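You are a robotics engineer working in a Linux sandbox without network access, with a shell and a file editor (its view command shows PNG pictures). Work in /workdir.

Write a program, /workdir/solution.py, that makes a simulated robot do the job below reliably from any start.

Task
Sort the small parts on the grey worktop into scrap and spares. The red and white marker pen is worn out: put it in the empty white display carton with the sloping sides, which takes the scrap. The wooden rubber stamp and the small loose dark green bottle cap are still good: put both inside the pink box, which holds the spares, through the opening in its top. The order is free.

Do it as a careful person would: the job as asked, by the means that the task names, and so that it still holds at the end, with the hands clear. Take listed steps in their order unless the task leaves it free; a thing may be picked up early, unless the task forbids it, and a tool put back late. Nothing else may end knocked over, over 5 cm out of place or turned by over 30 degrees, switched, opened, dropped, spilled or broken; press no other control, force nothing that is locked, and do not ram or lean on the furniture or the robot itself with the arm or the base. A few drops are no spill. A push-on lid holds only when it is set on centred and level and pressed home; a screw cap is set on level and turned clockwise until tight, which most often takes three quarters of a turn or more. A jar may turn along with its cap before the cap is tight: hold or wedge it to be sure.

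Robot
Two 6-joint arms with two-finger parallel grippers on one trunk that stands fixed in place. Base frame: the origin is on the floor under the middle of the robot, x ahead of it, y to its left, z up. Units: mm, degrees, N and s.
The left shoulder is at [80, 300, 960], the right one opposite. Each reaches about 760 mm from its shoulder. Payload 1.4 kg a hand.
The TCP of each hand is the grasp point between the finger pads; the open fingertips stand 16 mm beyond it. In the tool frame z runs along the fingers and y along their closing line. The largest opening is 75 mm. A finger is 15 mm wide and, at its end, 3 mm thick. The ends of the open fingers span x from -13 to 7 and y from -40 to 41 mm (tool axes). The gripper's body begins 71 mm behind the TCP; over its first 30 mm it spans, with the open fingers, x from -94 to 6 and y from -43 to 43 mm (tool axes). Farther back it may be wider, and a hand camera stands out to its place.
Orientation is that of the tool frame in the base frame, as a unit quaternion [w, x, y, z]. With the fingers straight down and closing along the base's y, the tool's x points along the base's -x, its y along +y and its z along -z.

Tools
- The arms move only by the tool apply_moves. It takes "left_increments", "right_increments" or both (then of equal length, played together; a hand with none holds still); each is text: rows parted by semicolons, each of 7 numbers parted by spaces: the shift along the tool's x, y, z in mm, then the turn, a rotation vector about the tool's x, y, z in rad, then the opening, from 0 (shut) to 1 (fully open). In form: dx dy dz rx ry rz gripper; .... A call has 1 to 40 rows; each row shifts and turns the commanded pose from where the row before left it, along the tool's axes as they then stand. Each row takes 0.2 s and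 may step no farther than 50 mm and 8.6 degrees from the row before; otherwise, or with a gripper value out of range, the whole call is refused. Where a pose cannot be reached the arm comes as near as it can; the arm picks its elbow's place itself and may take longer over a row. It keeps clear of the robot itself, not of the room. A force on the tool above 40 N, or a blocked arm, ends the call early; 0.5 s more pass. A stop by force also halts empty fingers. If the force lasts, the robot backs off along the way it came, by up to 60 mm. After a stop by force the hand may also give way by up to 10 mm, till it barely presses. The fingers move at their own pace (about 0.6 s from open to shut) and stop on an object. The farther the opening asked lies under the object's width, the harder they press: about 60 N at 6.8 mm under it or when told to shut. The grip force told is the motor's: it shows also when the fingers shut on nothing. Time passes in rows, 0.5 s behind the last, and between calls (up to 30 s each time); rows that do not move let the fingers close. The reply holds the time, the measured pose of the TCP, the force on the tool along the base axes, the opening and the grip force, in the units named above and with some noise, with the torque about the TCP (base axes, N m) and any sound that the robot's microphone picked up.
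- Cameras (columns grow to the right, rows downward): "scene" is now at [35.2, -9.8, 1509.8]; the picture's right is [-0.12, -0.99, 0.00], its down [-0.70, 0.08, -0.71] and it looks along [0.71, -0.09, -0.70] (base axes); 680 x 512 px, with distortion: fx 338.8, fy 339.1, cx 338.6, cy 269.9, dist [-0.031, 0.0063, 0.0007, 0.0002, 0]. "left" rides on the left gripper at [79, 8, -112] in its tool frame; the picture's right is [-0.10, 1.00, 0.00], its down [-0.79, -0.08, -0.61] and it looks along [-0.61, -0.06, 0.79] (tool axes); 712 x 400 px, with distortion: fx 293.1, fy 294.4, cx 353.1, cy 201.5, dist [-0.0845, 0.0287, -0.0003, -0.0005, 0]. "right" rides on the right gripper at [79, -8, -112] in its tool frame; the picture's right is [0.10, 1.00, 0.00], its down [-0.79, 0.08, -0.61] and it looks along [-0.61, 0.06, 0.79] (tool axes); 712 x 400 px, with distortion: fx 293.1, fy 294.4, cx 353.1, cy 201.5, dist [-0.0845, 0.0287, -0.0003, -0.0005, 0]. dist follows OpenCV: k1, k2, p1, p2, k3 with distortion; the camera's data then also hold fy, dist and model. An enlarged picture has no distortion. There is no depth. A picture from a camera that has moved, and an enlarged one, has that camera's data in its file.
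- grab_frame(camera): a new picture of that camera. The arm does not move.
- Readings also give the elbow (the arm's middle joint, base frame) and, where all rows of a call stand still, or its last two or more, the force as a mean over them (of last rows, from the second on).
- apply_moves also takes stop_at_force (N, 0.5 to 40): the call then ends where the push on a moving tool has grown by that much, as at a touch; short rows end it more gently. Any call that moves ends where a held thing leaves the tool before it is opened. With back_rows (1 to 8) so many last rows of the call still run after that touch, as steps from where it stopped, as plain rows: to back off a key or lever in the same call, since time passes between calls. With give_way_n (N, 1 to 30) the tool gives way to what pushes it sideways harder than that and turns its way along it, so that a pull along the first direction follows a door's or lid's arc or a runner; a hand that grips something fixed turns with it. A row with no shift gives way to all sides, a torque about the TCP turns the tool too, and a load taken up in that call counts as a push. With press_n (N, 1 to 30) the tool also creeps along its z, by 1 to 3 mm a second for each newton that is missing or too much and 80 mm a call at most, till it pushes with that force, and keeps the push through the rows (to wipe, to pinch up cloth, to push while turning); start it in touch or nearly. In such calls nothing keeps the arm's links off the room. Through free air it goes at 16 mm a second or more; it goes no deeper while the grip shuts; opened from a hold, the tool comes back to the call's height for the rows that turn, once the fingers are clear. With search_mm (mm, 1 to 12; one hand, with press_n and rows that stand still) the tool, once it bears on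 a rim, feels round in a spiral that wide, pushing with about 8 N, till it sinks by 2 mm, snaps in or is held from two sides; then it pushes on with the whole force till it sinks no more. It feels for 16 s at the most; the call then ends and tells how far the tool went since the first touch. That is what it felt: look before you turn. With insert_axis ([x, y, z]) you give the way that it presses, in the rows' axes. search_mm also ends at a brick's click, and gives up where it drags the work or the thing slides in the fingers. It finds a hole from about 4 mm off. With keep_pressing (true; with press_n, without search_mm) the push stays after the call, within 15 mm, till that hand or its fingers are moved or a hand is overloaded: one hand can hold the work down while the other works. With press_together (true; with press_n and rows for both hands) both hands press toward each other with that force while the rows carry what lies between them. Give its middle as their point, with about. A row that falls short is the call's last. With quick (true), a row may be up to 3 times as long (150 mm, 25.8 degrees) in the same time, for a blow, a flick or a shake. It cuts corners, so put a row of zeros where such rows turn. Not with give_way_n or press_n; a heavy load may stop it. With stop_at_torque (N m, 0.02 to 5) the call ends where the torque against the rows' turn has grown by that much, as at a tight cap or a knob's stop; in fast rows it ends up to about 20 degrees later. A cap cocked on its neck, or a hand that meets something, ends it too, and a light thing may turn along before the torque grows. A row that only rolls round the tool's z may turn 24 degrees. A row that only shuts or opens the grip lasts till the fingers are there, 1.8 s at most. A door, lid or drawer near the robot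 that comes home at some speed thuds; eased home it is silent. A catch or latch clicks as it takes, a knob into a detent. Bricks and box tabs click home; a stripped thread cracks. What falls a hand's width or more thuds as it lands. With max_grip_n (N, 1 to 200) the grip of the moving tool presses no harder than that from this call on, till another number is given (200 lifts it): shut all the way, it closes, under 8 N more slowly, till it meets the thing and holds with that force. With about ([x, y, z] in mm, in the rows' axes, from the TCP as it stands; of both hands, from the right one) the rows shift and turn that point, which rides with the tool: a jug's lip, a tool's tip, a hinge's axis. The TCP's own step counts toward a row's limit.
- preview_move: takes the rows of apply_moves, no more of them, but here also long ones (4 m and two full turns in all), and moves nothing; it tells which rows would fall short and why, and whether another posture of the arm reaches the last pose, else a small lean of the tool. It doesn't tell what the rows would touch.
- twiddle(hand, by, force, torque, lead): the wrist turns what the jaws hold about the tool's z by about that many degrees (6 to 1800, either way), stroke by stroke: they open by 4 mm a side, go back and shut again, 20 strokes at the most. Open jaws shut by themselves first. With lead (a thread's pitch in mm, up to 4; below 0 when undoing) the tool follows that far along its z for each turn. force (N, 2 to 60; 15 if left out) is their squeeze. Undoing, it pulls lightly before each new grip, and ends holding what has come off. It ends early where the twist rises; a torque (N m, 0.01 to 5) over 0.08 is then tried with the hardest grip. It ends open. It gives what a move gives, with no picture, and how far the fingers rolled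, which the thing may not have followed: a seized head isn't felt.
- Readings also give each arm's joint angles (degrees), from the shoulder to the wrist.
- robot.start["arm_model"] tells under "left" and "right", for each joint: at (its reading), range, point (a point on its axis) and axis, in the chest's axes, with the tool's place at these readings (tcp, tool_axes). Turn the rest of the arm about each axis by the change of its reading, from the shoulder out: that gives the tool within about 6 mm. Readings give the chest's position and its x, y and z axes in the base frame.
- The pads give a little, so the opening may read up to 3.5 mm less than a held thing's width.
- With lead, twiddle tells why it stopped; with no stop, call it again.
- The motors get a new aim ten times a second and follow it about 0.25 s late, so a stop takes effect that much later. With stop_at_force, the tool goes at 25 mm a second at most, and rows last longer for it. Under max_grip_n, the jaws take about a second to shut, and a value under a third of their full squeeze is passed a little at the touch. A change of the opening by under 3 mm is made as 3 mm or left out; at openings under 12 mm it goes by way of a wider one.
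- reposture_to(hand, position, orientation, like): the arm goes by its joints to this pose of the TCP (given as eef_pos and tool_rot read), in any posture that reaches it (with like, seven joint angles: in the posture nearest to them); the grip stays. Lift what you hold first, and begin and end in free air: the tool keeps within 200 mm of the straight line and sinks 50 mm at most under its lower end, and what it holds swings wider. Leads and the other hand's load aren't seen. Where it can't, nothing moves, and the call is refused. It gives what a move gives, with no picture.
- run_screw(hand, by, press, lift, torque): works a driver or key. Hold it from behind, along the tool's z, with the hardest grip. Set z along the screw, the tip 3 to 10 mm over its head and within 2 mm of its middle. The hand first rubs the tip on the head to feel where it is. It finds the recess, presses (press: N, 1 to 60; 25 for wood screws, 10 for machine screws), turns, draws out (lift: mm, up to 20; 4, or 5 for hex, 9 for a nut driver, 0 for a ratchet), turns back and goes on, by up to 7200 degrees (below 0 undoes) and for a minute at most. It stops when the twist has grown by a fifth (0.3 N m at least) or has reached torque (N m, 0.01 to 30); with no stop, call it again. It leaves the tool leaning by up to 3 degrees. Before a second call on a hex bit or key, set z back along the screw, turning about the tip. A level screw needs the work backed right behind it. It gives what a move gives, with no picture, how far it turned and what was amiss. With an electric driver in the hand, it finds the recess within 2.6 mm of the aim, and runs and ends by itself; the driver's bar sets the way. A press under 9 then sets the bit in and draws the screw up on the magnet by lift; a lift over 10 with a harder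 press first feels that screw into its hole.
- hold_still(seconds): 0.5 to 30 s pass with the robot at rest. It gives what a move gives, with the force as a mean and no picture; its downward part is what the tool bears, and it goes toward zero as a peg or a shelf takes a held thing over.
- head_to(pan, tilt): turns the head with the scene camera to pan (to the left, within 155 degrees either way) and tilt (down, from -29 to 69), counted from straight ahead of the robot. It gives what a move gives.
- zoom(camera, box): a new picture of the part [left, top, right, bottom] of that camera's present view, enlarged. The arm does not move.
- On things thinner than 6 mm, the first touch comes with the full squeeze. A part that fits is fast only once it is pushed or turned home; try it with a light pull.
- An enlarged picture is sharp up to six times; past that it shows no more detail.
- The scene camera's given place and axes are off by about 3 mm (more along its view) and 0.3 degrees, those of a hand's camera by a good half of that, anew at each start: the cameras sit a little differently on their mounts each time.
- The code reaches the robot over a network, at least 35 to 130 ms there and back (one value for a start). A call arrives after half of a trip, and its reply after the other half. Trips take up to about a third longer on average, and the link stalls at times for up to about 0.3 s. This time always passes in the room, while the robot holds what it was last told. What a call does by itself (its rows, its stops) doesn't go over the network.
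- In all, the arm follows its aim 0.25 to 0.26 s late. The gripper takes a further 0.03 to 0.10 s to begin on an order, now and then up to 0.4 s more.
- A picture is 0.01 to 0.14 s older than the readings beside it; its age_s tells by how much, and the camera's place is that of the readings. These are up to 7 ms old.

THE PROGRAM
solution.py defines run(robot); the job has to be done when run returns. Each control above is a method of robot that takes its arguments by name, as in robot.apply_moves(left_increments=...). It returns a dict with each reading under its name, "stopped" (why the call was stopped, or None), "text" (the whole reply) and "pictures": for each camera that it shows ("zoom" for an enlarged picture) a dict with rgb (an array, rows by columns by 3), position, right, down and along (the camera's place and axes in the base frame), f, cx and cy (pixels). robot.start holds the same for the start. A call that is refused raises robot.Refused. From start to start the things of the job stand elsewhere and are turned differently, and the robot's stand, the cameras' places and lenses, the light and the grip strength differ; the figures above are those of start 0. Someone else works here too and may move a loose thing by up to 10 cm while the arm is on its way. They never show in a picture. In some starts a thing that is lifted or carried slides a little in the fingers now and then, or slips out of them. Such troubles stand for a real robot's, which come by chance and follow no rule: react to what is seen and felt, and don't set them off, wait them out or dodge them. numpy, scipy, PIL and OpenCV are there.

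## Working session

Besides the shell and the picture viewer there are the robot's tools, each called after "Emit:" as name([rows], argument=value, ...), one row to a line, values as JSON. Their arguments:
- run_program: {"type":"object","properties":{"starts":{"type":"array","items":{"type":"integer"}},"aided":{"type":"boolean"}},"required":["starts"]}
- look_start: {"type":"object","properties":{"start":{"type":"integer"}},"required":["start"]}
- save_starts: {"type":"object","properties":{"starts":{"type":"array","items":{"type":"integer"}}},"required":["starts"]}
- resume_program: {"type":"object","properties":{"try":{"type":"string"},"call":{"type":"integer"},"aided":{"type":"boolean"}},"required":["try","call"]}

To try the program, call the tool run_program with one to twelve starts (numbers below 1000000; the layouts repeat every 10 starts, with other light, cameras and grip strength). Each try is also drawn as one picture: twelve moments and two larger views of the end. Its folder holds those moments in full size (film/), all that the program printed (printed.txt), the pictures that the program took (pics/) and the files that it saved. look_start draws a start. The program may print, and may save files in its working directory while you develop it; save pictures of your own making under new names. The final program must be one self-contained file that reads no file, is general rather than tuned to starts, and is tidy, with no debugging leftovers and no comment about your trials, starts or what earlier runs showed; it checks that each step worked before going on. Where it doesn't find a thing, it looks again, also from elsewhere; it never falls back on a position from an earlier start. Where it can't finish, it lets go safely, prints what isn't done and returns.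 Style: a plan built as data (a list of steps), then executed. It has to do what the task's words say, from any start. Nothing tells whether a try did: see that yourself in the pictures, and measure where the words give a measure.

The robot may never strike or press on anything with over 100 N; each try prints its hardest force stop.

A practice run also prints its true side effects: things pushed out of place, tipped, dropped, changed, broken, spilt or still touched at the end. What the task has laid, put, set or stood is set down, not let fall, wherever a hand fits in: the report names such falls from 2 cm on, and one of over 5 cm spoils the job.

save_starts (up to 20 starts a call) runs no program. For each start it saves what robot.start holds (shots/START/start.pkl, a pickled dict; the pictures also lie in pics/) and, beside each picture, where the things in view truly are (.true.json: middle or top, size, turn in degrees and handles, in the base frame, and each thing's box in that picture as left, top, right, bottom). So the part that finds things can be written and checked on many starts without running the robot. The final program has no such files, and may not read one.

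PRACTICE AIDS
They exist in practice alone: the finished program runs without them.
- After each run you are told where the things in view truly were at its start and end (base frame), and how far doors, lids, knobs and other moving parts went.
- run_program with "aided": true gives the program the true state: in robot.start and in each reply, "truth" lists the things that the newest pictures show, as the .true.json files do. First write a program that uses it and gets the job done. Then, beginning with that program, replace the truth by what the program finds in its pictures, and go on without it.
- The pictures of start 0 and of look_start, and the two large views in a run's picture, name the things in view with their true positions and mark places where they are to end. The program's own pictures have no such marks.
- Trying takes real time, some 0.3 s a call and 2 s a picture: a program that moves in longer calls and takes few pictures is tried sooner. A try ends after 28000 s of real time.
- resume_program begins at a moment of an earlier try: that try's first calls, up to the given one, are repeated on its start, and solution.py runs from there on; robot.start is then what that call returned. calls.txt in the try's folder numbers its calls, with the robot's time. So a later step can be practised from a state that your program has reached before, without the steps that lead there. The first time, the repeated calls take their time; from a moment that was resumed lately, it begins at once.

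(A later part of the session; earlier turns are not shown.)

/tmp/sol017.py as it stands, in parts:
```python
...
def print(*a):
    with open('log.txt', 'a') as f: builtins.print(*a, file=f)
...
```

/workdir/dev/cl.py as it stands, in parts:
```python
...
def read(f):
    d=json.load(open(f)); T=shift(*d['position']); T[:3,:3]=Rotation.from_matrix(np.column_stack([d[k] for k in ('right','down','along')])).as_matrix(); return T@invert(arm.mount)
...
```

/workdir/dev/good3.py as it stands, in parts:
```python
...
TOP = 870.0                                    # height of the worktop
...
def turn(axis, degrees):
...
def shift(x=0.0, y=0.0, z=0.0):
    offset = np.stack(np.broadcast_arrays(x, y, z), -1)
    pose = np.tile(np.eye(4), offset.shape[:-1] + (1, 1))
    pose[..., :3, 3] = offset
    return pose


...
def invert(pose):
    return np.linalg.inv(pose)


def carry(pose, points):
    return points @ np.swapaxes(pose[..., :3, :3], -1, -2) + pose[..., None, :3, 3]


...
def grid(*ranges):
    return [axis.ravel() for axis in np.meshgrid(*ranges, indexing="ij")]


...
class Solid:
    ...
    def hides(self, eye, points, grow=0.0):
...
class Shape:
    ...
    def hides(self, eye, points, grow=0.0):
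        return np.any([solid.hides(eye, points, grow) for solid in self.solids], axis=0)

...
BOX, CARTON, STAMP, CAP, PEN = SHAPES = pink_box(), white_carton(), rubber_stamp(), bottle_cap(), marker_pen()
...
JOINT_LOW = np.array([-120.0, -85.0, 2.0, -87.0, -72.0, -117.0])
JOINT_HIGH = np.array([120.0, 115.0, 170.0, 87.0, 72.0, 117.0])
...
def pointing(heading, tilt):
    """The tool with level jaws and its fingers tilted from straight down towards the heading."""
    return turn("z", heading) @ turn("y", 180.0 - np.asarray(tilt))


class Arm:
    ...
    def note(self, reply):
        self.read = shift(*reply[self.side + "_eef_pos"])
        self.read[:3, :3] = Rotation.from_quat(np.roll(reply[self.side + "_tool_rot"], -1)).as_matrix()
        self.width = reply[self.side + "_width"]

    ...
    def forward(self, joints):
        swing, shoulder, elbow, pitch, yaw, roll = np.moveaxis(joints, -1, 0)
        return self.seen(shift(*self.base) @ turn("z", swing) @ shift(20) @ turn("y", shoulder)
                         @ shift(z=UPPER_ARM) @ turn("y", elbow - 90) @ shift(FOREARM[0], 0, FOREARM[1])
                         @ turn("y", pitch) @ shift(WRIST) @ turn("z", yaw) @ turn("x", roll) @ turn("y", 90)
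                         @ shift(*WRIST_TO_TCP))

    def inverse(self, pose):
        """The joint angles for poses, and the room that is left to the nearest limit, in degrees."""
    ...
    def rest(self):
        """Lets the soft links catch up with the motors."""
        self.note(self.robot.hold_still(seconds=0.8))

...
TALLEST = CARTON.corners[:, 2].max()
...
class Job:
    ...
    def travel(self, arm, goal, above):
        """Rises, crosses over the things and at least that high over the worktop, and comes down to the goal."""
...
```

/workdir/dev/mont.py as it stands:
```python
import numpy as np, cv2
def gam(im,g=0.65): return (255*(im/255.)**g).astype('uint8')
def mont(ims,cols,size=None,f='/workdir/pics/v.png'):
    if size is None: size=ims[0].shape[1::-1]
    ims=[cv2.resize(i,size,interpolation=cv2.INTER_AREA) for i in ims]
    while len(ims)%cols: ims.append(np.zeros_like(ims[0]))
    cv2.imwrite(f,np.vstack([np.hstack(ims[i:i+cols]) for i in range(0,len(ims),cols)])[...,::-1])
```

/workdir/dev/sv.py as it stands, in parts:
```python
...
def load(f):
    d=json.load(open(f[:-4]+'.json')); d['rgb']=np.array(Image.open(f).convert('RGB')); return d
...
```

View /workdir/runs/027_start77236/film.png

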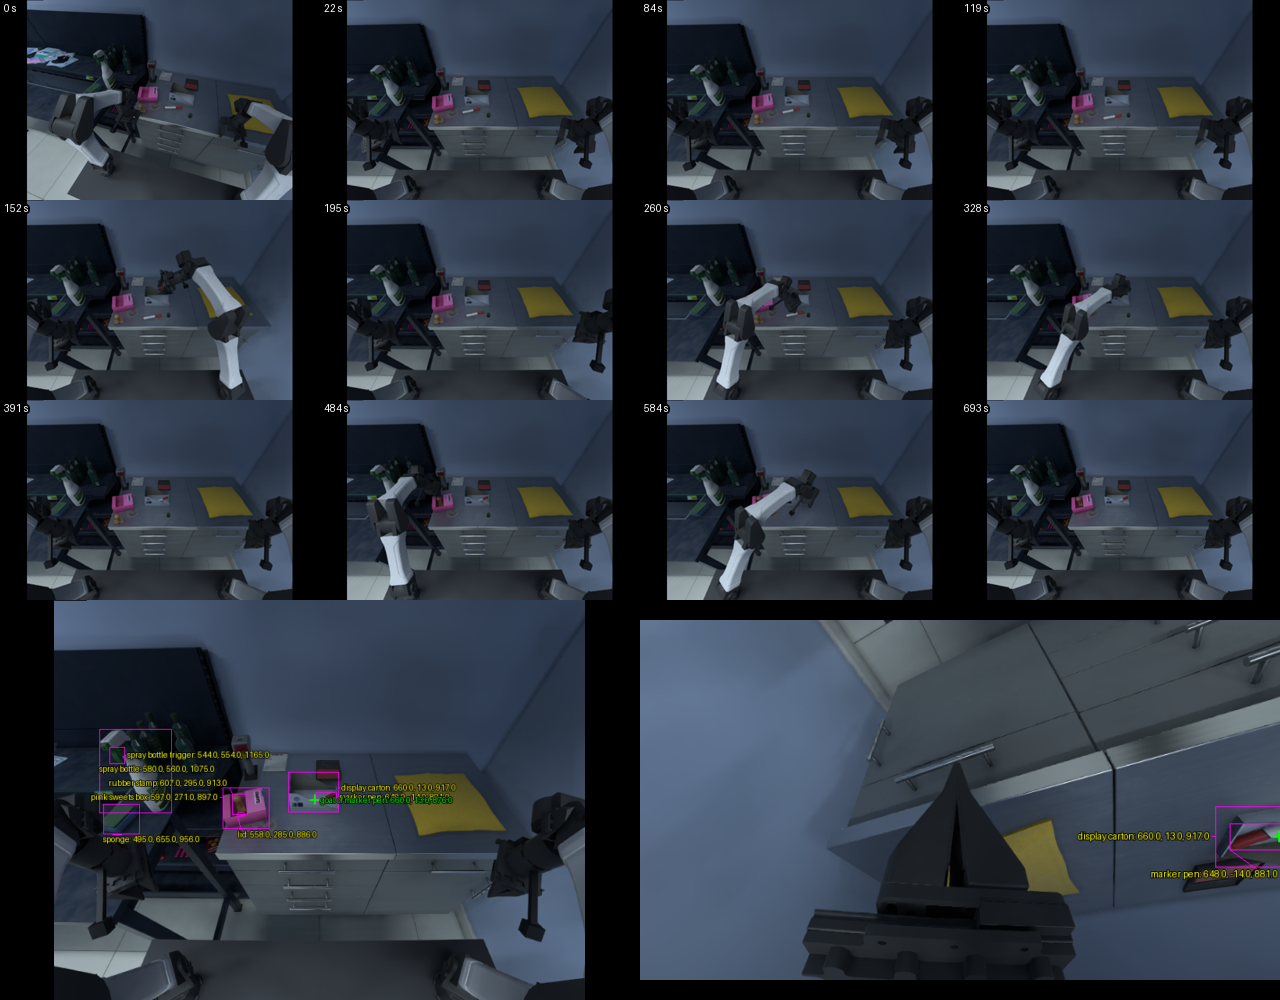

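```bash
cd /workdir && python3 - <<'EOF'
import sys; sys.path.insert(0,'dev')
from mont import *
d='runs/027_start77236/pics/'
ims=[gam(cv2.imread(d+n+'.png')[...,::-1]) for n in ('197_left','201_left','245_left','250_left','258_left','265_left')]
mont(ims,2,(640,360))
EOF
cmp solution.py dev/good3.py && cat > solution.py <<'EOF'
def run(robot):
    robot.hold_still(seconds=2)
    for camera in ("right", "left"):
        reply = robot.grab_frame(camera=camera)
        for thing in reply.get("truth", []):
            text = str(thing)
            if "'lid'" in text or "sweets" in text:
                print(camera, text[:200])
EOF
```

```text
(no output)
```

Emit:
resume_program(try="027_start22381", call=186, aided=true)

```text
start 22381: the program ran to its end; ended at 414 s after 3 calls; force stops 0; side effects: none; picture: runs/028_start22381/film.png
truly, at the start (base frame, mm): rubber stamp middle [549.0, 198.0, 909.0], turned 76.0 degrees; pink sweets box middle [653.0, 51.0, 897.0], turned -93.0 degrees; marker pen middle [466.0, -153.0, 879.0], turned 23.0 degrees; display carton middle [642.0, -214.0, 917.0], turned 29.0 degrees; lid middle [500.0, -239.0, 884.0], turned -90.0 degrees; spray bottle middle [580.0, 510.0, 1075.0], turned 10.0 degrees; microfibre cloth middle [661.0, -562.0, 873.0], its own corners [[484.0, -404.0, 873.0], [505.0, -727.0, 874.0], [827.0, -713.0, 873.0], [807.0, -391.0, 875.0]], 100% lying open; spray bottle trigger middle [544.0, 504.0, 1165.0], turned to -0.0 degrees (shut 0.0, open 20.0); cleaning cupboard drawer middle [637.0, -561.0, 740.0], slid to 0.0 (shut 0.0, open 445.0); top side unit drawer middle [637.0, -10.0, 744.0], slid to 0.0 (shut 0.0, open 445.0); shampoo bottle middle [730.0, 493.0, 1030.0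], turned 58.0 degrees; ink pad middle [850.0, -219.0, 878.0], turned -90.0 degrees; barcode scanner trigger middle [797.0, 125.0, 995.0], turned to -0.0 degrees (shut 0.0, open 12.0)
truly, at the end (base frame, mm): rubber stamp middle [668.0, 30.0, 913.0], turned 7.0 degrees; pink sweets box middle [653.0, 51.0, 897.0], turned -93.0 degrees; marker pen middle [649.0, -226.0, 882.0], turned -24.0 degrees; display carton middle [642.0, -214.0, 917.0], turned 29.0 degrees; barcode scanner trigger middle [797.0, 125.0, 995.0], turned to -0.0 degrees (shut 0.0, open 12.0); barcode scanner middle [830.0, 131.0, 966.0], turned -80.0 degrees; top side unit drawer middle [637.0, -10.0, 744.0], slid to 0.0 (shut 0.0, open 445.0); returns pad middle [915.0, 29.0, 873.0], turned -90.0 degrees; ink pad middle [850.0, -219.0, 878.0], turned -90.0 degrees; second side unit drawer middle [637.0, -10.0, 609.0], slid to 0.0 (shut 0.0, open 445.0); sponge middle [495.0, 605.0, 956.0]; spray bottle trigger middle [544.0, 504.0, 1165.0], turned to -0.0 degrees (shut 0.0, open 20.0); spray bottle middle [580.0, 510.0, 1075.0], turned 10.0 degrees
truly, parts that move: spray bottle trigger turns from 0 (shut) to 20 (open) degrees: -0 at the start, -0 to -0 on the way, -0 at the end; cleaning cupboard drawer slides from 0 (shut) to 445 (open) mm: 0 at the start, 0 to 0 on the way, 0 at the end; top side unit drawer slides from 0 (shut) to 445 (open) mm: 0 at the start, 0 to 0 on the way, 0 at the end; barcode scanner trigger turns from 0 (shut) to 12 (open) degrees: -0 at the start, -0 to -0 on the way, -0 at the end; second side unit drawer slides from 0 (shut) to 445 (open) mm: 0 at the start, 0 to 0 on the way, 0 at the end
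right {'name': 'pink sweets box', 'centre': [653.0, 51.0, 897.0], 'size': [146.0, 120.0, 55.0], 'yaw': -93.0, 'tilt': 0, 'foot_top_z': [870.0, 925.0]}
right {'name': 'lid', 'centre': [611.0, 32.0, 886.0], 'size': [24.0, 24.0, 28.0], 'yaw': -82.0, 'tilt': 90, 'foot_top_z': [872.0, 900.0]}
left {'name': 'pink sweets box', 'centre': [653.0, 51.0, 897.0], 'size': [146.0, 120.0, 55.0], 'yaw': -93.0, 'tilt': 0, 'foot_top_z': [870.0, 925.0]}
left {'name': 'lid', 'centre': [611.0, 32.0, 886.0], 'size': [24.0, 24.0, 28.0], 'yaw': -82.0, 'tilt': 90, 'foot_top_z': [872.0, 900.0]}
```

Emit:
resume_program(try="027_start44803", call=234, aided=true)

```text
start 44803: the program ran to its end; ended at 659 s after 3 calls; force stops 0; side effects: none; picture: runs/029_start44803/film.png
truly, at the start (base frame, mm): rubber stamp middle [548.0, 110.0, 909.0], turned -16.0 degrees; pink sweets box middle [690.0, 43.0, 897.0], turned 93.0 degrees; marker pen middle [516.0, -170.0, 879.0], turned 43.0 degrees; display carton middle [656.0, -279.0, 917.0], turned -4.0 degrees; lid middle [500.0, -310.0, 884.0], turned -90.0 degrees; spray bottle middle [580.0, 460.0, 1075.0], turned 10.0 degrees; spray bottle trigger middle [544.0, 454.0, 1165.0], turned to -0.0 degrees (shut 0.0, open 20.0); top side unit drawer middle [637.0, -60.0, 744.0], slid to 0.0 (shut 0.0, open 445.0); microfibre cloth middle [661.0, -612.0, 873.0], its own corners [[484.0, -454.0, 873.0], [505.0, -777.0, 874.0], [827.0, -763.0, 873.0], [807.0, -441.0, 875.0]], 100% lying open; cleaning cupboard drawer middle [637.0, -611.0, 740.0], slid to 0.0 (shut 0.0, open 445.0); shampoo bottle middle [759.0, 480.0, 1030.0], turned -161.0 degrees; ink pad middle [850.0, -290.0, 878.0], turned -90.0 degrees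; second side unit drawer middle [637.0, -60.0, 609.0], slid to 0.0 (shut 0.0, open 445.0)
truly, at the end (base frame, mm): rubber stamp middle [700.0, 69.0, 913.0], turned -9.0 degrees; pink sweets box middle [690.0, 45.0, 897.0], turned 92.0 degrees; marker pen middle [668.0, -304.0, 882.0], turned -62.0 degrees; display carton middle [656.0, -279.0, 917.0], turned -4.0 degrees; barcode scanner trigger middle [797.0, 54.0, 995.0], turned to -0.0 degrees (shut 0.0, open 12.0); barcode scanner middle [830.0, 60.0, 966.0], turned -80.0 degrees; top side unit drawer middle [637.0, -60.0, 744.0], slid to 0.0 (shut 0.0, open 445.0); returns pad middle [915.0, -42.0, 873.0], turned -90.0 degrees; second side unit drawer middle [637.0, -60.0, 609.0], slid to 0.0 (shut 0.0, open 445.0); ink pad middle [850.0, -290.0, 878.0], turned -90.0 degrees; spray bottle middle [580.0, 460.0, 1075.0], turned 10.0 degrees; shampoo bottle middle [759.0, 480.0, 1030.0], turned -161.0 degrees
truly, parts that move: spray bottle trigger turns from 0 (shut) to 20 (open) degrees: -0 at the start, -0 to -0 on the way, -0 at the end; top side unit drawer slides from 0 (shut) to 445 (open) mm: 0 at the start, 0 to 0 on the way, 0 at the end; cleaning cupboard drawer slides from 0 (shut) to 445 (open) mm: 0 at the start, 0 to 0 on the way, 0 at the end; second side unit drawer slides from 0 (shut) to 445 (open) mm: 0 at the start, 0 to 0 on the way, 0 at the end; barcode scanner trigger turns from 0 (shut) to 12 (open) degrees: -0 at the start, -0 to -0 on the way, -0 at the end; third side unit drawer slides from 0 (shut) to 445 (open) mm: 0 at the start, 0 to 0 on the way, 0 at the end
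right {'name': 'pink sweets box', 'centre': [690.0, 45.0, 897.0], 'size': [146.0, 120.0, 55.0], 'yaw': 92.0, 'tilt': 0, 'foot_top_z': [870.0, 925.0]}
left {'name': 'pink sweets box', 'centre': [690.0, 45.0, 897.0], 'size': [146.0, 120.0, 55.0], 'yaw': 92.0, 'tilt': 0, 'foot_top_z': [870.0, 925.0]}
```

View /workdir/pics/v.png

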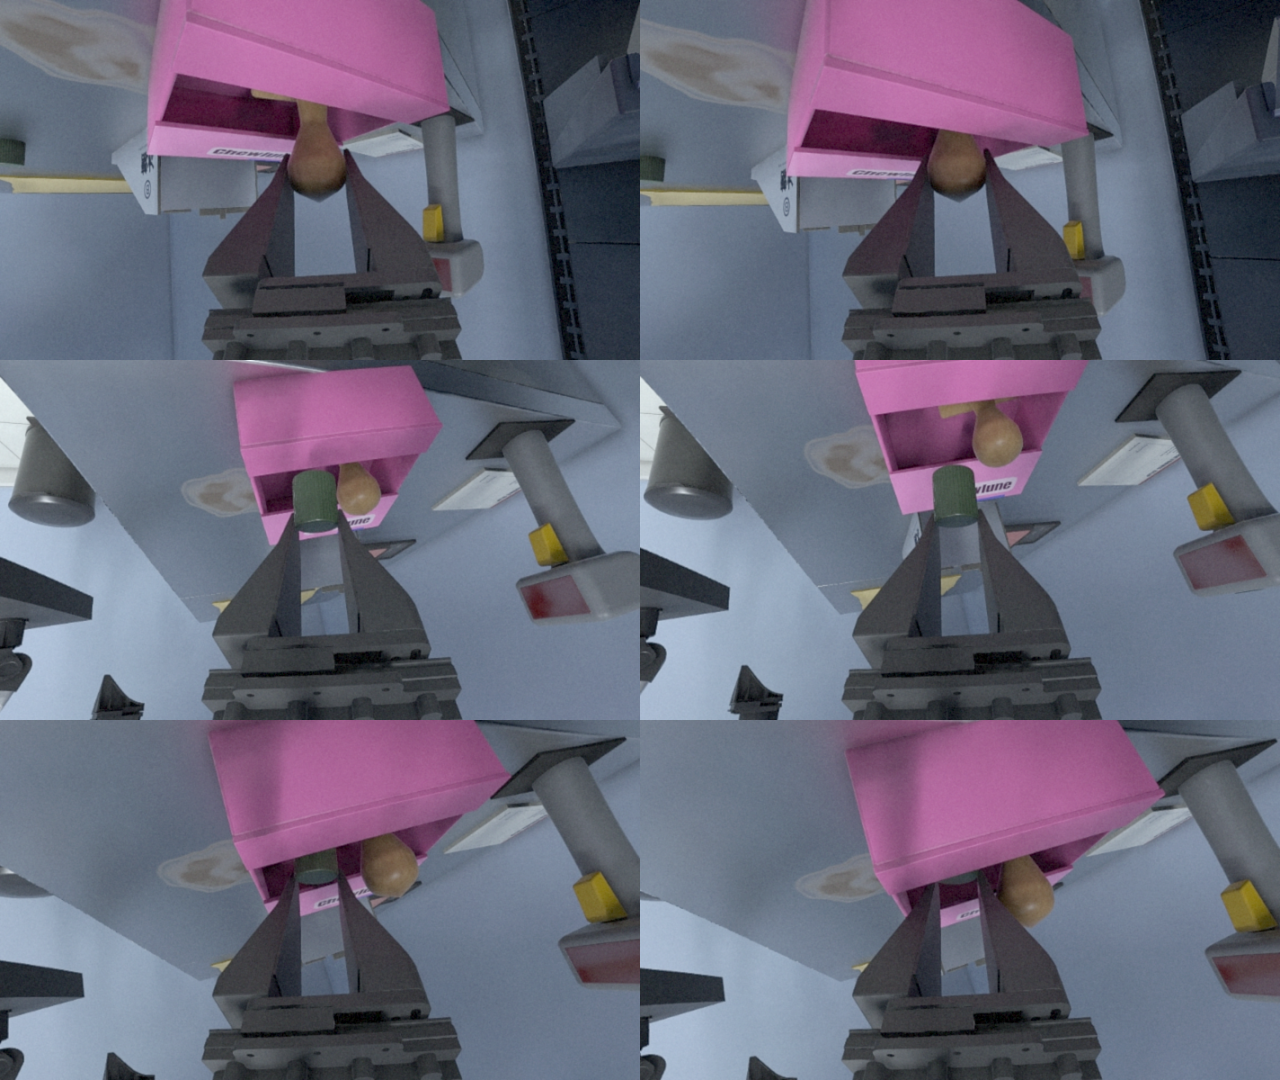

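```bash
cd /workdir && cat > solution.py <<'EOF'
import numpy as np
from scipy.spatial.transform import Rotation


def run(robot):
    reply = robot.hold_still(seconds=1)
    for move in ((0, 0, 40), (0, 0, 40), (0, -35, 0), (0, -35, 0), (-30, 0, 20)):
        rot = Rotation.from_quat(np.roll(reply["left_tool_rot"], -1)).as_matrix()
        step = rot.T @ np.array(move) / 3
        row = "%.2f %.2f %.2f 0 0 0 0.4" % tuple(step)
        robot.apply_moves(left_increments=";".join([row] * 3))
        reply = robot.hold_still(seconds=1)
        for thing in robot.grab_frame(camera="left").get("truth", []):
            if "'lid'" in str(thing):
                print(move, str(thing)[:200])
EOF
python3 - <<'EOF'
import sys; sys.path.insert(0,'dev')
from mont import *
d='runs/027_start77236/pics/'
e='runs/027_start44803/pics/'
ims=[gam(cv2.imread(p+'.png')[...,::-1]) for p in (d+'152_zoom',d+'213_zoom',d+'277_zoom',e+'250_left',e+'262_left',e+'266_left')]
mont(ims,3,(500,340))
EOF
```

```text
(no output)
```

Emit:
resume_program(try="027_start44803", call=234, aided=true)

```text
start 44803: the program ran to its end; ended at 672 s after 16 calls; force stops 4, the hardest at 40 N; side effects: none; picture: runs/030_start44803/film.png
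truly, at the start (base frame, mm): rubber stamp middle [548.0, 110.0, 909.0], turned -16.0 degrees; pink sweets box middle [690.0, 43.0, 897.0], turned 93.0 degrees; marker pen middle [516.0, -170.0, 879.0], turned 43.0 degrees; display carton middle [656.0, -279.0, 917.0], turned -4.0 degrees; lid middle [500.0, -310.0, 884.0], turned -90.0 degrees; spray bottle middle [580.0, 460.0, 1075.0], turned 10.0 degrees; spray bottle trigger middle [544.0, 454.0, 1165.0], turned to -0.0 degrees (shut 0.0, open 20.0); top side unit drawer middle [637.0, -60.0, 744.0], slid to 0.0 (shut 0.0, open 445.0); microfibre cloth middle [661.0, -612.0, 873.0], its own corners [[484.0, -454.0, 873.0], [505.0, -777.0, 874.0], [827.0, -763.0, 873.0], [807.0, -441.0, 875.0]], 100% lying open; cleaning cupboard drawer middle [637.0, -611.0, 740.0], slid to 0.0 (shut 0.0, open 445.0); shampoo bottle middle [759.0, 480.0, 1030.0], turned -161.0 degrees; ink pad middle [850.0, -290.0, 878.0], turned -90.0 degrees; second side unit drawer middle [637.0, -60.0, 609.0], slid to 0.0 (shut 0.0, open 445.0)
truly, at the end (base frame, mm): rubber stamp middle [706.0, 67.0, 913.0], turned -8.0 degrees; pink sweets box middle [695.0, 43.0, 897.0], turned 92.0 degrees; marker pen middle [668.0, -304.0, 882.0], turned -62.0 degrees; display carton middle [656.0, -279.0, 917.0], turned -4.0 degrees; barcode scanner trigger middle [797.0, 54.0, 995.0], turned to -0.0 degrees (shut 0.0, open 12.0); barcode scanner middle [830.0, 60.0, 966.0], turned -80.0 degrees; top side unit drawer middle [637.0, -60.0, 744.0], slid to 0.0 (shut 0.0, open 445.0); returns pad middle [915.0, -42.0, 873.0], turned -90.0 degrees; second side unit drawer middle [637.0, -60.0, 609.0], slid to 0.0 (shut 0.0, open 445.0); spray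 bottle middle [580.0, 460.0, 1075.0], turned 10.0 degrees; ink pad middle [850.0, -290.0, 878.0], turned -90.0 degrees; spray bottle trigger middle [544.0, 454.0, 1165.0], turned to -0.0 degrees (shut 0.0, open 20.0); shampoo bottle middle [759.0, 480.0, 1030.0], turned -161.0 degrees
truly, parts that move: spray bottle trigger turns from 0 (shut) to 20 (open) degrees: -0 at the start, -0 to -0 on the way, -0 at the end; top side unit drawer slides from 0 (shut) to 445 (open) mm: 0 at the start, 0 to 0 on the way, 0 at the end; cleaning cupboard drawer slides from 0 (shut) to 445 (open) mm: 0 at the start, 0 to 0 on the way, 0 at the end; second side unit drawer slides from 0 (shut) to 445 (open) mm: 0 at the start, 0 to 0 on the way, 0 at the end; barcode scanner trigger turns from 0 (shut) to 12 (open) degrees: -0 at the start, -0 to -0 on the way, -0 at the end
```

View /workdir/pics/v.png

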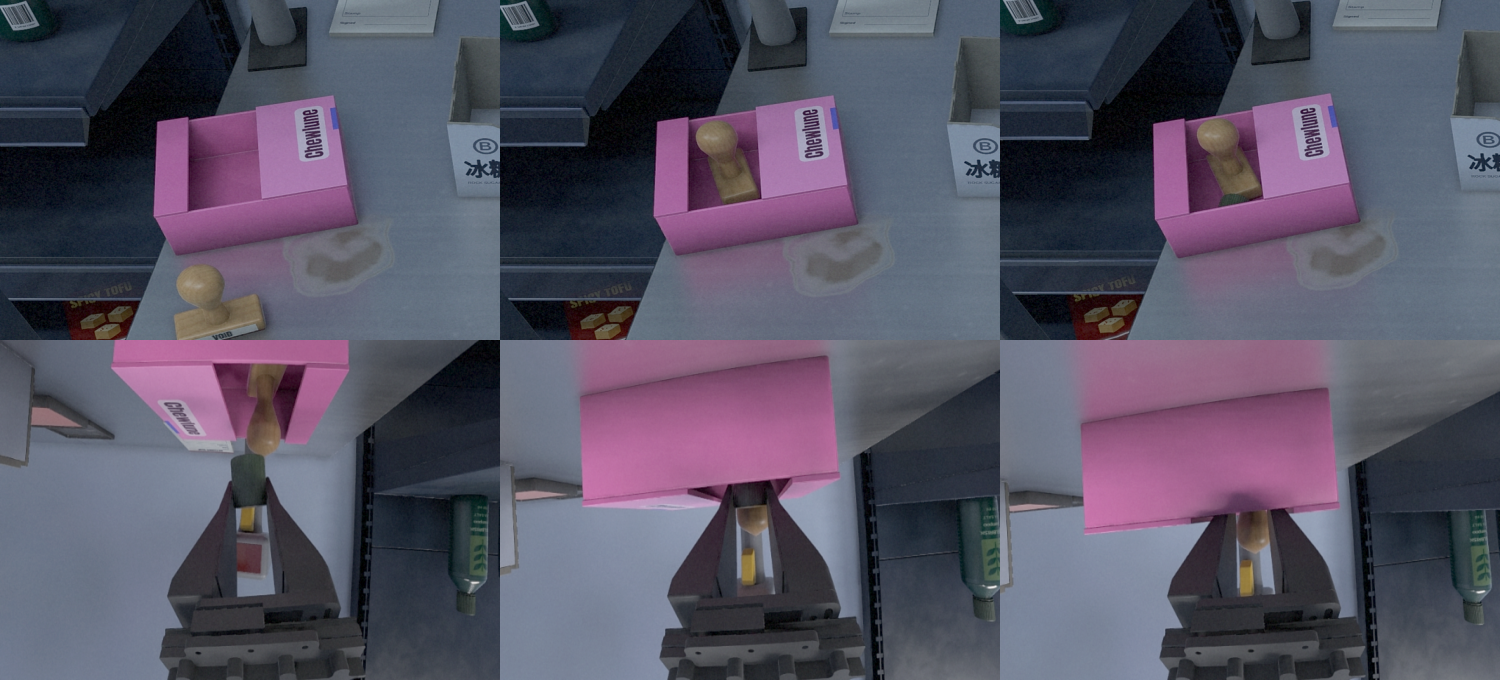

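```bash
cd /workdir && ls runs/030_start44803/pics | grep png | tr '\n' ' ' && python3 - <<'EOF'
import sys,glob,json; sys.path.insert(0,'dev')
from mont import *
fs=sorted(glob.glob('runs/030_start44803/pics/*_left.png'))
for f in fs: print(f, json.load(open(f[:-3]+'json')).get('position'))
print(json.load(open('runs/027_start44803/pics/266_left.json')).get('position'))
mont([gam(cv2.imread(f)[...,::-1]) for f in fs[-6:]],3,(500,281))
EOF
```

```text
277_left.png 280_left.png 283_left.png 286_left.png 289_left.png runs/030_start44803/pics/277_left.png [512.9, 59.5, 994.2]
runs/030_start44803/pics/280_left.png [507.6, 62.0, 992.1]
runs/030_start44803/pics/283_left.png [502.8, 58.1, 986.5]
runs/030_start44803/pics/286_left.png [500.9, 51.2, 989.2]
runs/030_start44803/pics/289_left.png [471.5, 53.0, 1007.4]
[516.5, 56.8, 935.1]
```

View /workdir/pics/v.png

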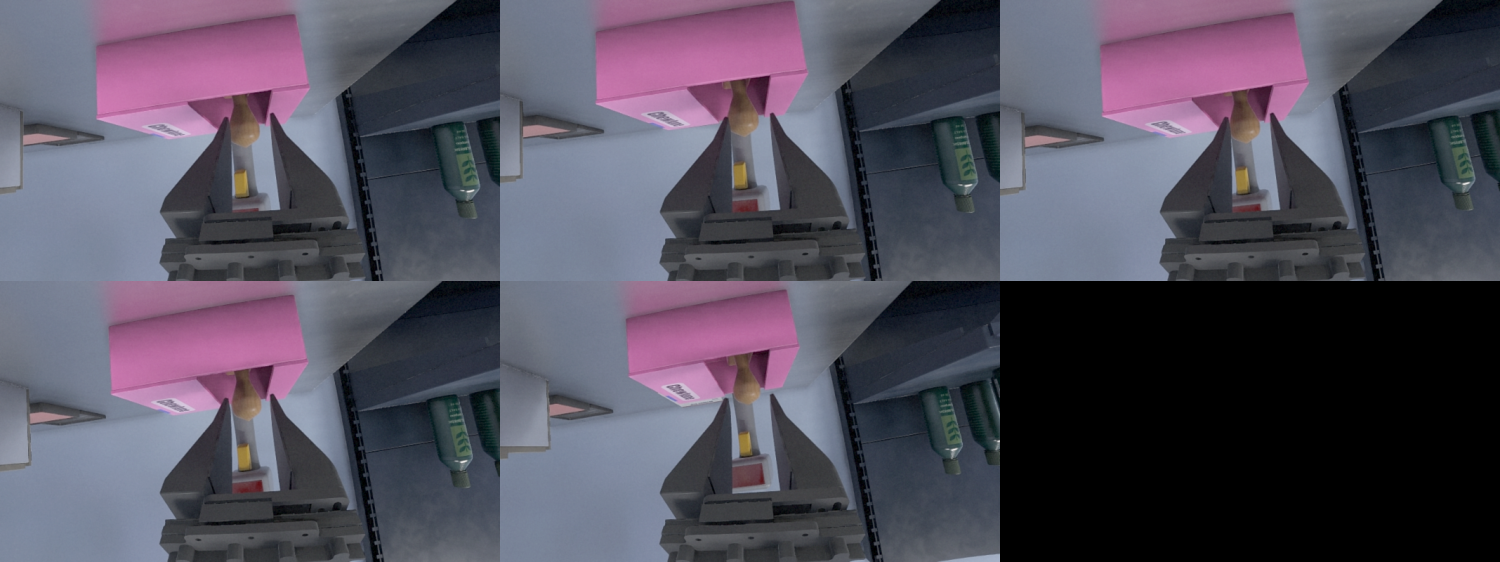

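Emit:
save_starts(starts=[44803])

```text
shots/44803: start.pkl, pics/000_scene.true.json, pics/000_right.true.json, pics/000_left.true.json
```

```bash
cd /workdir && cat > dev/peek.py <<'EOF'


def run(robot):
    import pickle
    reply = robot.hold_still(seconds=0.5)
    robot.start = pickle.load(open("/workdir/shots/44803/start.pkl", "rb"))
    job = Job(robot)
    for arm in job.arms.values():
        arm.note(reply)
        arm.aim, arm.opening = arm.read, arm.width
    box = shift(690, 45, TOP) @ turn("z", 92)
    job.things.update({BOX: box, CARTON: shift(656, -279, TOP) @ turn("z", -4)})
    targets = np.array([(x, y, 18.0) for x in (-10, 5, 20, 35, 50) for y in (35, 45)])
    best = []
    for arm in job.arms.values():
        x, y, z, h, t = grid(np.arange(520, 700, 20.0), np.arange(-150, 251, 25.0), np.arange(1030, 1160, 20.0),
                             np.arange(-100, 101, 20.0), np.arange(0, 61, 10.0))
        poses = shift(x, y, z) @ pointing(h, t)
        poses = poses[arm.inverse(poses)[1] > 8]
        cams = poses @ arm.mount
        local = carry(invert(cams), carry(box, targets))
        ok = ((np.abs(local[..., 0] / local[..., 2]) < 1.0) & (local[..., 2] > 50)
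              & (local[..., 1] / local[..., 2] > -0.62) & (local[..., 1] / local[..., 2] < -0.2)).all(1)
        for pose, cam in zip(poses[ok], cams[ok]):
            seen = (~BOX.hides(carry(invert(box), cam[None, :3, 3])[0], targets)).sum()
            best.append((seen + cam[0, 3] / 1000, arm, pose))
    score, arm, pose = max(best, key=lambda entry: entry[0])
    print(score, arm.side, pose[:3, 3].round(), (pose @ arm.mount)[:3, 3].round())
    job.travel(arm, pose, TALLEST)
    arm.rest()
    for thing in robot.grab_frame(camera=arm.side).get("truth", []):
        if "'lid'" in str(thing) or "sweets" in str(thing):
            print(str(thing)[:200])
EOF
cat dev/good3.py dev/peek.py > solution.py; python3 -c "import solution"; rm -rf __pycache__
```

```text
(no output)
```

Emit:
resume_program(try="027_start44803", call=244, aided=true)

```text
start 44803: the program ran to its end; ended at 739 s after 6 calls; force stops 0; side effects: none; picture: runs/032_start44803/film.png
truly, at the start (base frame, mm): rubber stamp middle [548.0, 110.0, 909.0], turned -16.0 degrees; pink sweets box middle [690.0, 43.0, 897.0], turned 93.0 degrees; marker pen middle [516.0, -170.0, 879.0], turned 43.0 degrees; display carton middle [656.0, -279.0, 917.0], turned -4.0 degrees; lid middle [500.0, -310.0, 884.0], turned -90.0 degrees; spray bottle middle [580.0, 460.0, 1075.0], turned 10.0 degrees; spray bottle trigger middle [544.0, 454.0, 1165.0], turned to -0.0 degrees (shut 0.0, open 20.0); top side unit drawer middle [637.0, -60.0, 744.0], slid to 0.0 (shut 0.0, open 445.0); microfibre cloth middle [661.0, -612.0, 873.0], its own corners [[484.0, -454.0, 873.0], [505.0, -777.0, 874.0], [827.0, -763.0, 873.0], [807.0, -441.0, 875.0]], 100% lying open; cleaning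 cupboard drawer middle [637.0, -611.0, 740.0], slid to 0.0 (shut 0.0, open 445.0); shampoo bottle middle [759.0, 480.0, 1030.0], turned -161.0 degrees; ink pad middle [850.0, -290.0, 878.0], turned -90.0 degrees; second side unit drawer middle [637.0, -60.0, 609.0], slid to 0.0 (shut 0.0, open 445.0)
truly, at the end (base frame, mm): rubber stamp middle [700.0, 69.0, 913.0], turned -9.0 degrees; pink sweets box middle [690.0, 45.0, 897.0], turned 92.0 degrees; marker pen middle [668.0, -304.0, 882.0], turned -62.0 degrees; display carton middle [656.0, -279.0, 917.0], turned -4.0 degrees; barcode scanner trigger middle [797.0, 54.0, 995.0], turned to -0.0 degrees (shut 0.0, open 12.0); barcode scanner middle [830.0, 60.0, 966.0], turned -80.0 degrees; ink pad middle [850.0, -290.0, 878.0], turned -90.0 degrees; top side unit drawer middle [637.0, -60.0, 744.0], slid to 0.0 (shut 0.0, open 445.0); sponge middle [495.0, 555.0, 956.0]; spray bottle trigger middle [544.0, 454.0, 1165.0], turned to -0.0 degrees (shut 0.0, open 20.0); returns pad middle [915.0, -42.0, 873.0], turned -90.0 degrees; spray bottle middle [580.0, 460.0, 1075.0], turned 10.0 degrees; second side unit drawer middle [637.0, -60.0, 609.0], slid to 0.0 (shut 0.0, open 445.0)
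truly, parts that move: spray bottle trigger turns from 0 (shut) to 20 (open) degrees: -0 at the start, -0 to -0 on the way, -0 at the end; top side unit drawer slides from 0 (shut) to 445 (open) mm: 0 at the start, 0 to 0 on the way, 0 at the end; cleaning cupboard drawer slides from 0 (shut) to 445 (open) mm: 0 at the start, 0 to 0 on the way, 0 at the end; second side unit drawer slides from 0 (shut) to 445 (open) mm: 0 at the start, 0 to 0 on the way, 0 at the end; barcode scanner trigger turns from 0 (shut) to 12 (open) degrees: -0 at the start, -0 to -0 on the way, -0 at the end
0.5585416794619055 right [ 620. -150. 1030.] [ 559. -273. 1018.]
{'name': 'pink sweets box', 'centre': [690.0, 45.0, 897.0], 'size': [146.0, 120.0, 55.0], 'yaw': 92.0, 'tilt': 0, 'foot_top_z': [870.0, 925.0]}
```

```bash
cd /workdir && python3 - <<'EOF'
s=open('dev/peek.py').read()
a=s.index("        x, y, z, h, t"); b=s.index("    score, arm")
s=s[:a]+'''        poses = arm.forward(np.random.default_rng(0).uniform(JOINT_LOW + 12, JOINT_HIGH - 12, (1500000, 6)))
        poses = poses[(poses[:, 0, 3] > 420) & (poses[:, 0, 3] < 700) & (np.abs(poses[:, 1, 3] - 45) < 220)
                      & (poses[:, 2, 3] > 1010) & (poses[:, 2, 3] < 1200) & (poses[:, 2, 2] < -0.4)]
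        poses = poses[arm.inverse(poses)[1] > 8]
        cams = poses @ arm.mount
        local = carry(invert(cams), carry(box, targets))
        u, v = local[..., 0] / local[..., 2], local[..., 1] / local[..., 2]
        ok = ((np.abs(u) < 1.1) & (local[..., 2] > 50) & (np.abs(v) < 0.64) & ((v < -0.16) | (np.abs(u) > 0.5))).all(1)
        for pose, cam in zip(poses[ok], cams[ok]):
            seen = (~BOX.hides(carry(invert(box), cam[None, :3, 3])[0], targets)).sum()
            best.append((seen + (cam[0, 3] - 630) / (cam[2, 3] - 920), arm, pose))
'''+s[b:]
s=s.replace("(x, y, 18.0) for x in (-10, 5, 20, 35, 50)","(x, y, 24.0) for x in (-5, 5, 20, 35, 45)")
open('dev/peek.py','w').write(s)
EOF
cat dev/good3.py dev/peek.py > solution.py; python3 - <<'EOF'
import pickle, solution as S
st=pickle.load(open('shots/44803/start.pkl','rb'))
class R:
    start=st
    def hold_still(s,**k): return st
    def apply_moves(s,**k): raise SystemExit
S.run(R())
EOF
rm -rf __pycache__
```

```text
9.644700987465827 left [ 614.  -42. 1046.] [ 553.   43. 1137.]
```

Emit:
resume_program(try="027_start44803", call=244, aided=true)

```text
start 44803: the program ran to its end; ended at 744 s after 5 calls; force stops 0; side effects: none; picture: runs/033_start44803/film.png
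truly, at the start (base frame, mm): rubber stamp middle [548.0, 110.0, 909.0], turned -16.0 degrees; pink sweets box middle [690.0, 43.0, 897.0], turned 93.0 degrees; marker pen middle [516.0, -170.0, 879.0], turned 43.0 degrees; display carton middle [656.0, -279.0, 917.0], turned -4.0 degrees; lid middle [500.0, -310.0, 884.0], turned -90.0 degrees; spray bottle middle [580.0, 460.0, 1075.0], turned 10.0 degrees; spray bottle trigger middle [544.0, 454.0, 1165.0], turned to -0.0 degrees (shut 0.0, open 20.0); top side unit drawer middle [637.0, -60.0, 744.0], slid to 0.0 (shut 0.0, open 445.0); microfibre cloth middle [661.0, -612.0, 873.0], its own corners [[484.0, -454.0, 873.0], [505.0, -777.0, 874.0], [827.0, -763.0, 873.0], [807.0, -441.0, 875.0]], 100% lying open; cleaning cupboard drawer middle [637.0, -611.0, 740.0], slid to 0.0 (shut 0.0, open 445.0); shampoo bottle middle [759.0, 480.0, 1030.0], turned -161.0 degrees; ink pad middle [850.0, -290.0, 878.0], turned -90.0 degrees; second side unit drawer middle [637.0, -60.0, 609.0], slid to 0.0 (shut 0.0, open 445.0)
truly, at the end (base frame, mm): rubber stamp middle [700.0, 69.0, 913.0], turned -9.0 degrees; pink sweets box middle [690.0, 45.0, 897.0], turned 92.0 degrees; marker pen middle [668.0, -304.0, 882.0], turned -62.0 degrees; display carton middle [656.0, -279.0, 917.0], turned -4.0 degrees; lid middle [649.0, 76.0, 886.0], turned -86.0 degrees; barcode scanner trigger middle [797.0, 54.0, 995.0], turned to -0.0 degrees (shut 0.0, open 12.0); barcode scanner middle [830.0, 60.0, 966.0], turned -80.0 degrees; top side unit drawer middle [637.0, -60.0, 744.0], slid to 0.0 (shut 0.0, open 445.0); returns pad middle [915.0, -42.0, 873.0], turned -90.0 degrees; ink pad middle [850.0, -290.0, 878.0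], turned -90.0 degrees; second side unit drawer middle [637.0, -60.0, 609.0], slid to 0.0 (shut 0.0, open 445.0)
truly, parts that move: spray bottle trigger turns from 0 (shut) to 20 (open) degrees: -0 at the start, -0 to -0 on the way, -0 at the end; top side unit drawer slides from 0 (shut) to 445 (open) mm: 0 at the start, 0 to 0 on the way, 0 at the end; cleaning cupboard drawer slides from 0 (shut) to 445 (open) mm: 0 at the start, 0 to 0 on the way, 0 at the end; second side unit drawer slides from 0 (shut) to 445 (open) mm: 0 at the start, 0 to 0 on the way, 0 at the end; barcode scanner trigger turns from 0 (shut) to 12 (open) degrees: -0 at the start, -0 to -0 on the way, -0 at the end
9.644700987465827 left [ 614.  -42. 1046.] [ 553.   43. 1137.]
{'name': 'pink sweets box', 'centre': [690.0, 45.0, 897.0], 'size': [146.0, 120.0, 55.0], 'yaw': 92.0, 'tilt': 0, 'foot_top_z': [870.0, 925.0]}
{'name': 'lid', 'centre': [649.0, 76.0, 886.0], 'size': [24.0, 24.0, 28.0], 'yaw': -86.0, 'tilt': 90, 'foot_top_z': [869.0, 903.0]}
```

```bash
cd /workdir && cp dev/good3.py solution.py && cmp solution.py runs/027_start44803/solution.py && md5sum solution.py && d=$(ls -d runs/03*_start44803 | tail -1) && python3 - "$d" <<'EOF'
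import sys,glob; sys.path.insert(0,'dev')
from mont import *
f=sorted(glob.glob(sys.argv[1]+'/pics/*_left.png'))[-1]; print(f)
mont([gam(cv2.imread(f)[...,::-1])],1,(1068,600))
EOF
```

```text
60cd232ed11d6b85acd7c27f8dd99eca  solution.py
runs/033_start44803/pics/292_left.png
```

View /workdir/pics/v.png

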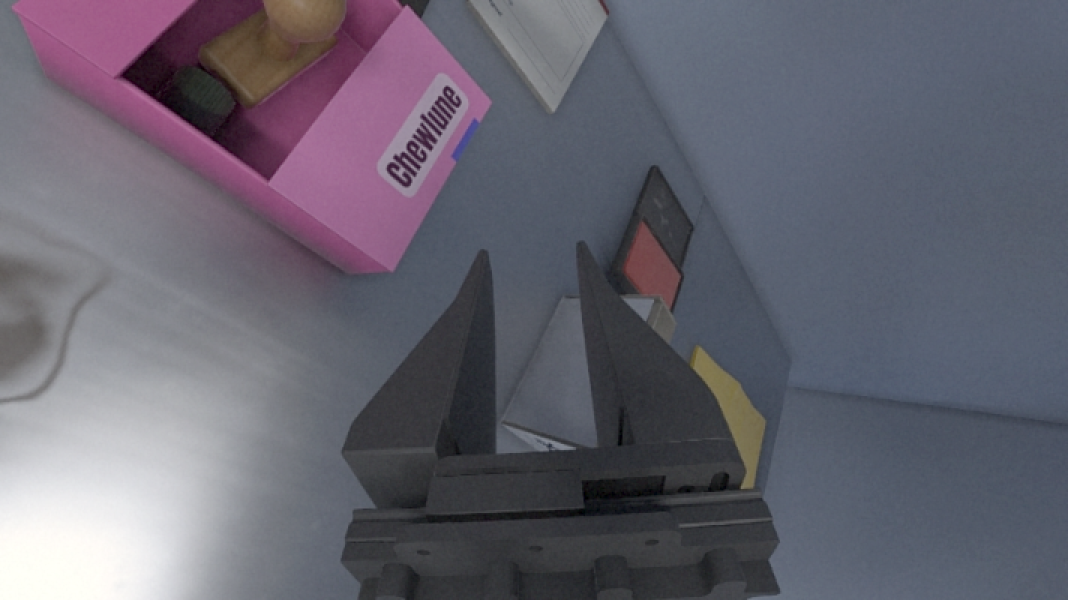

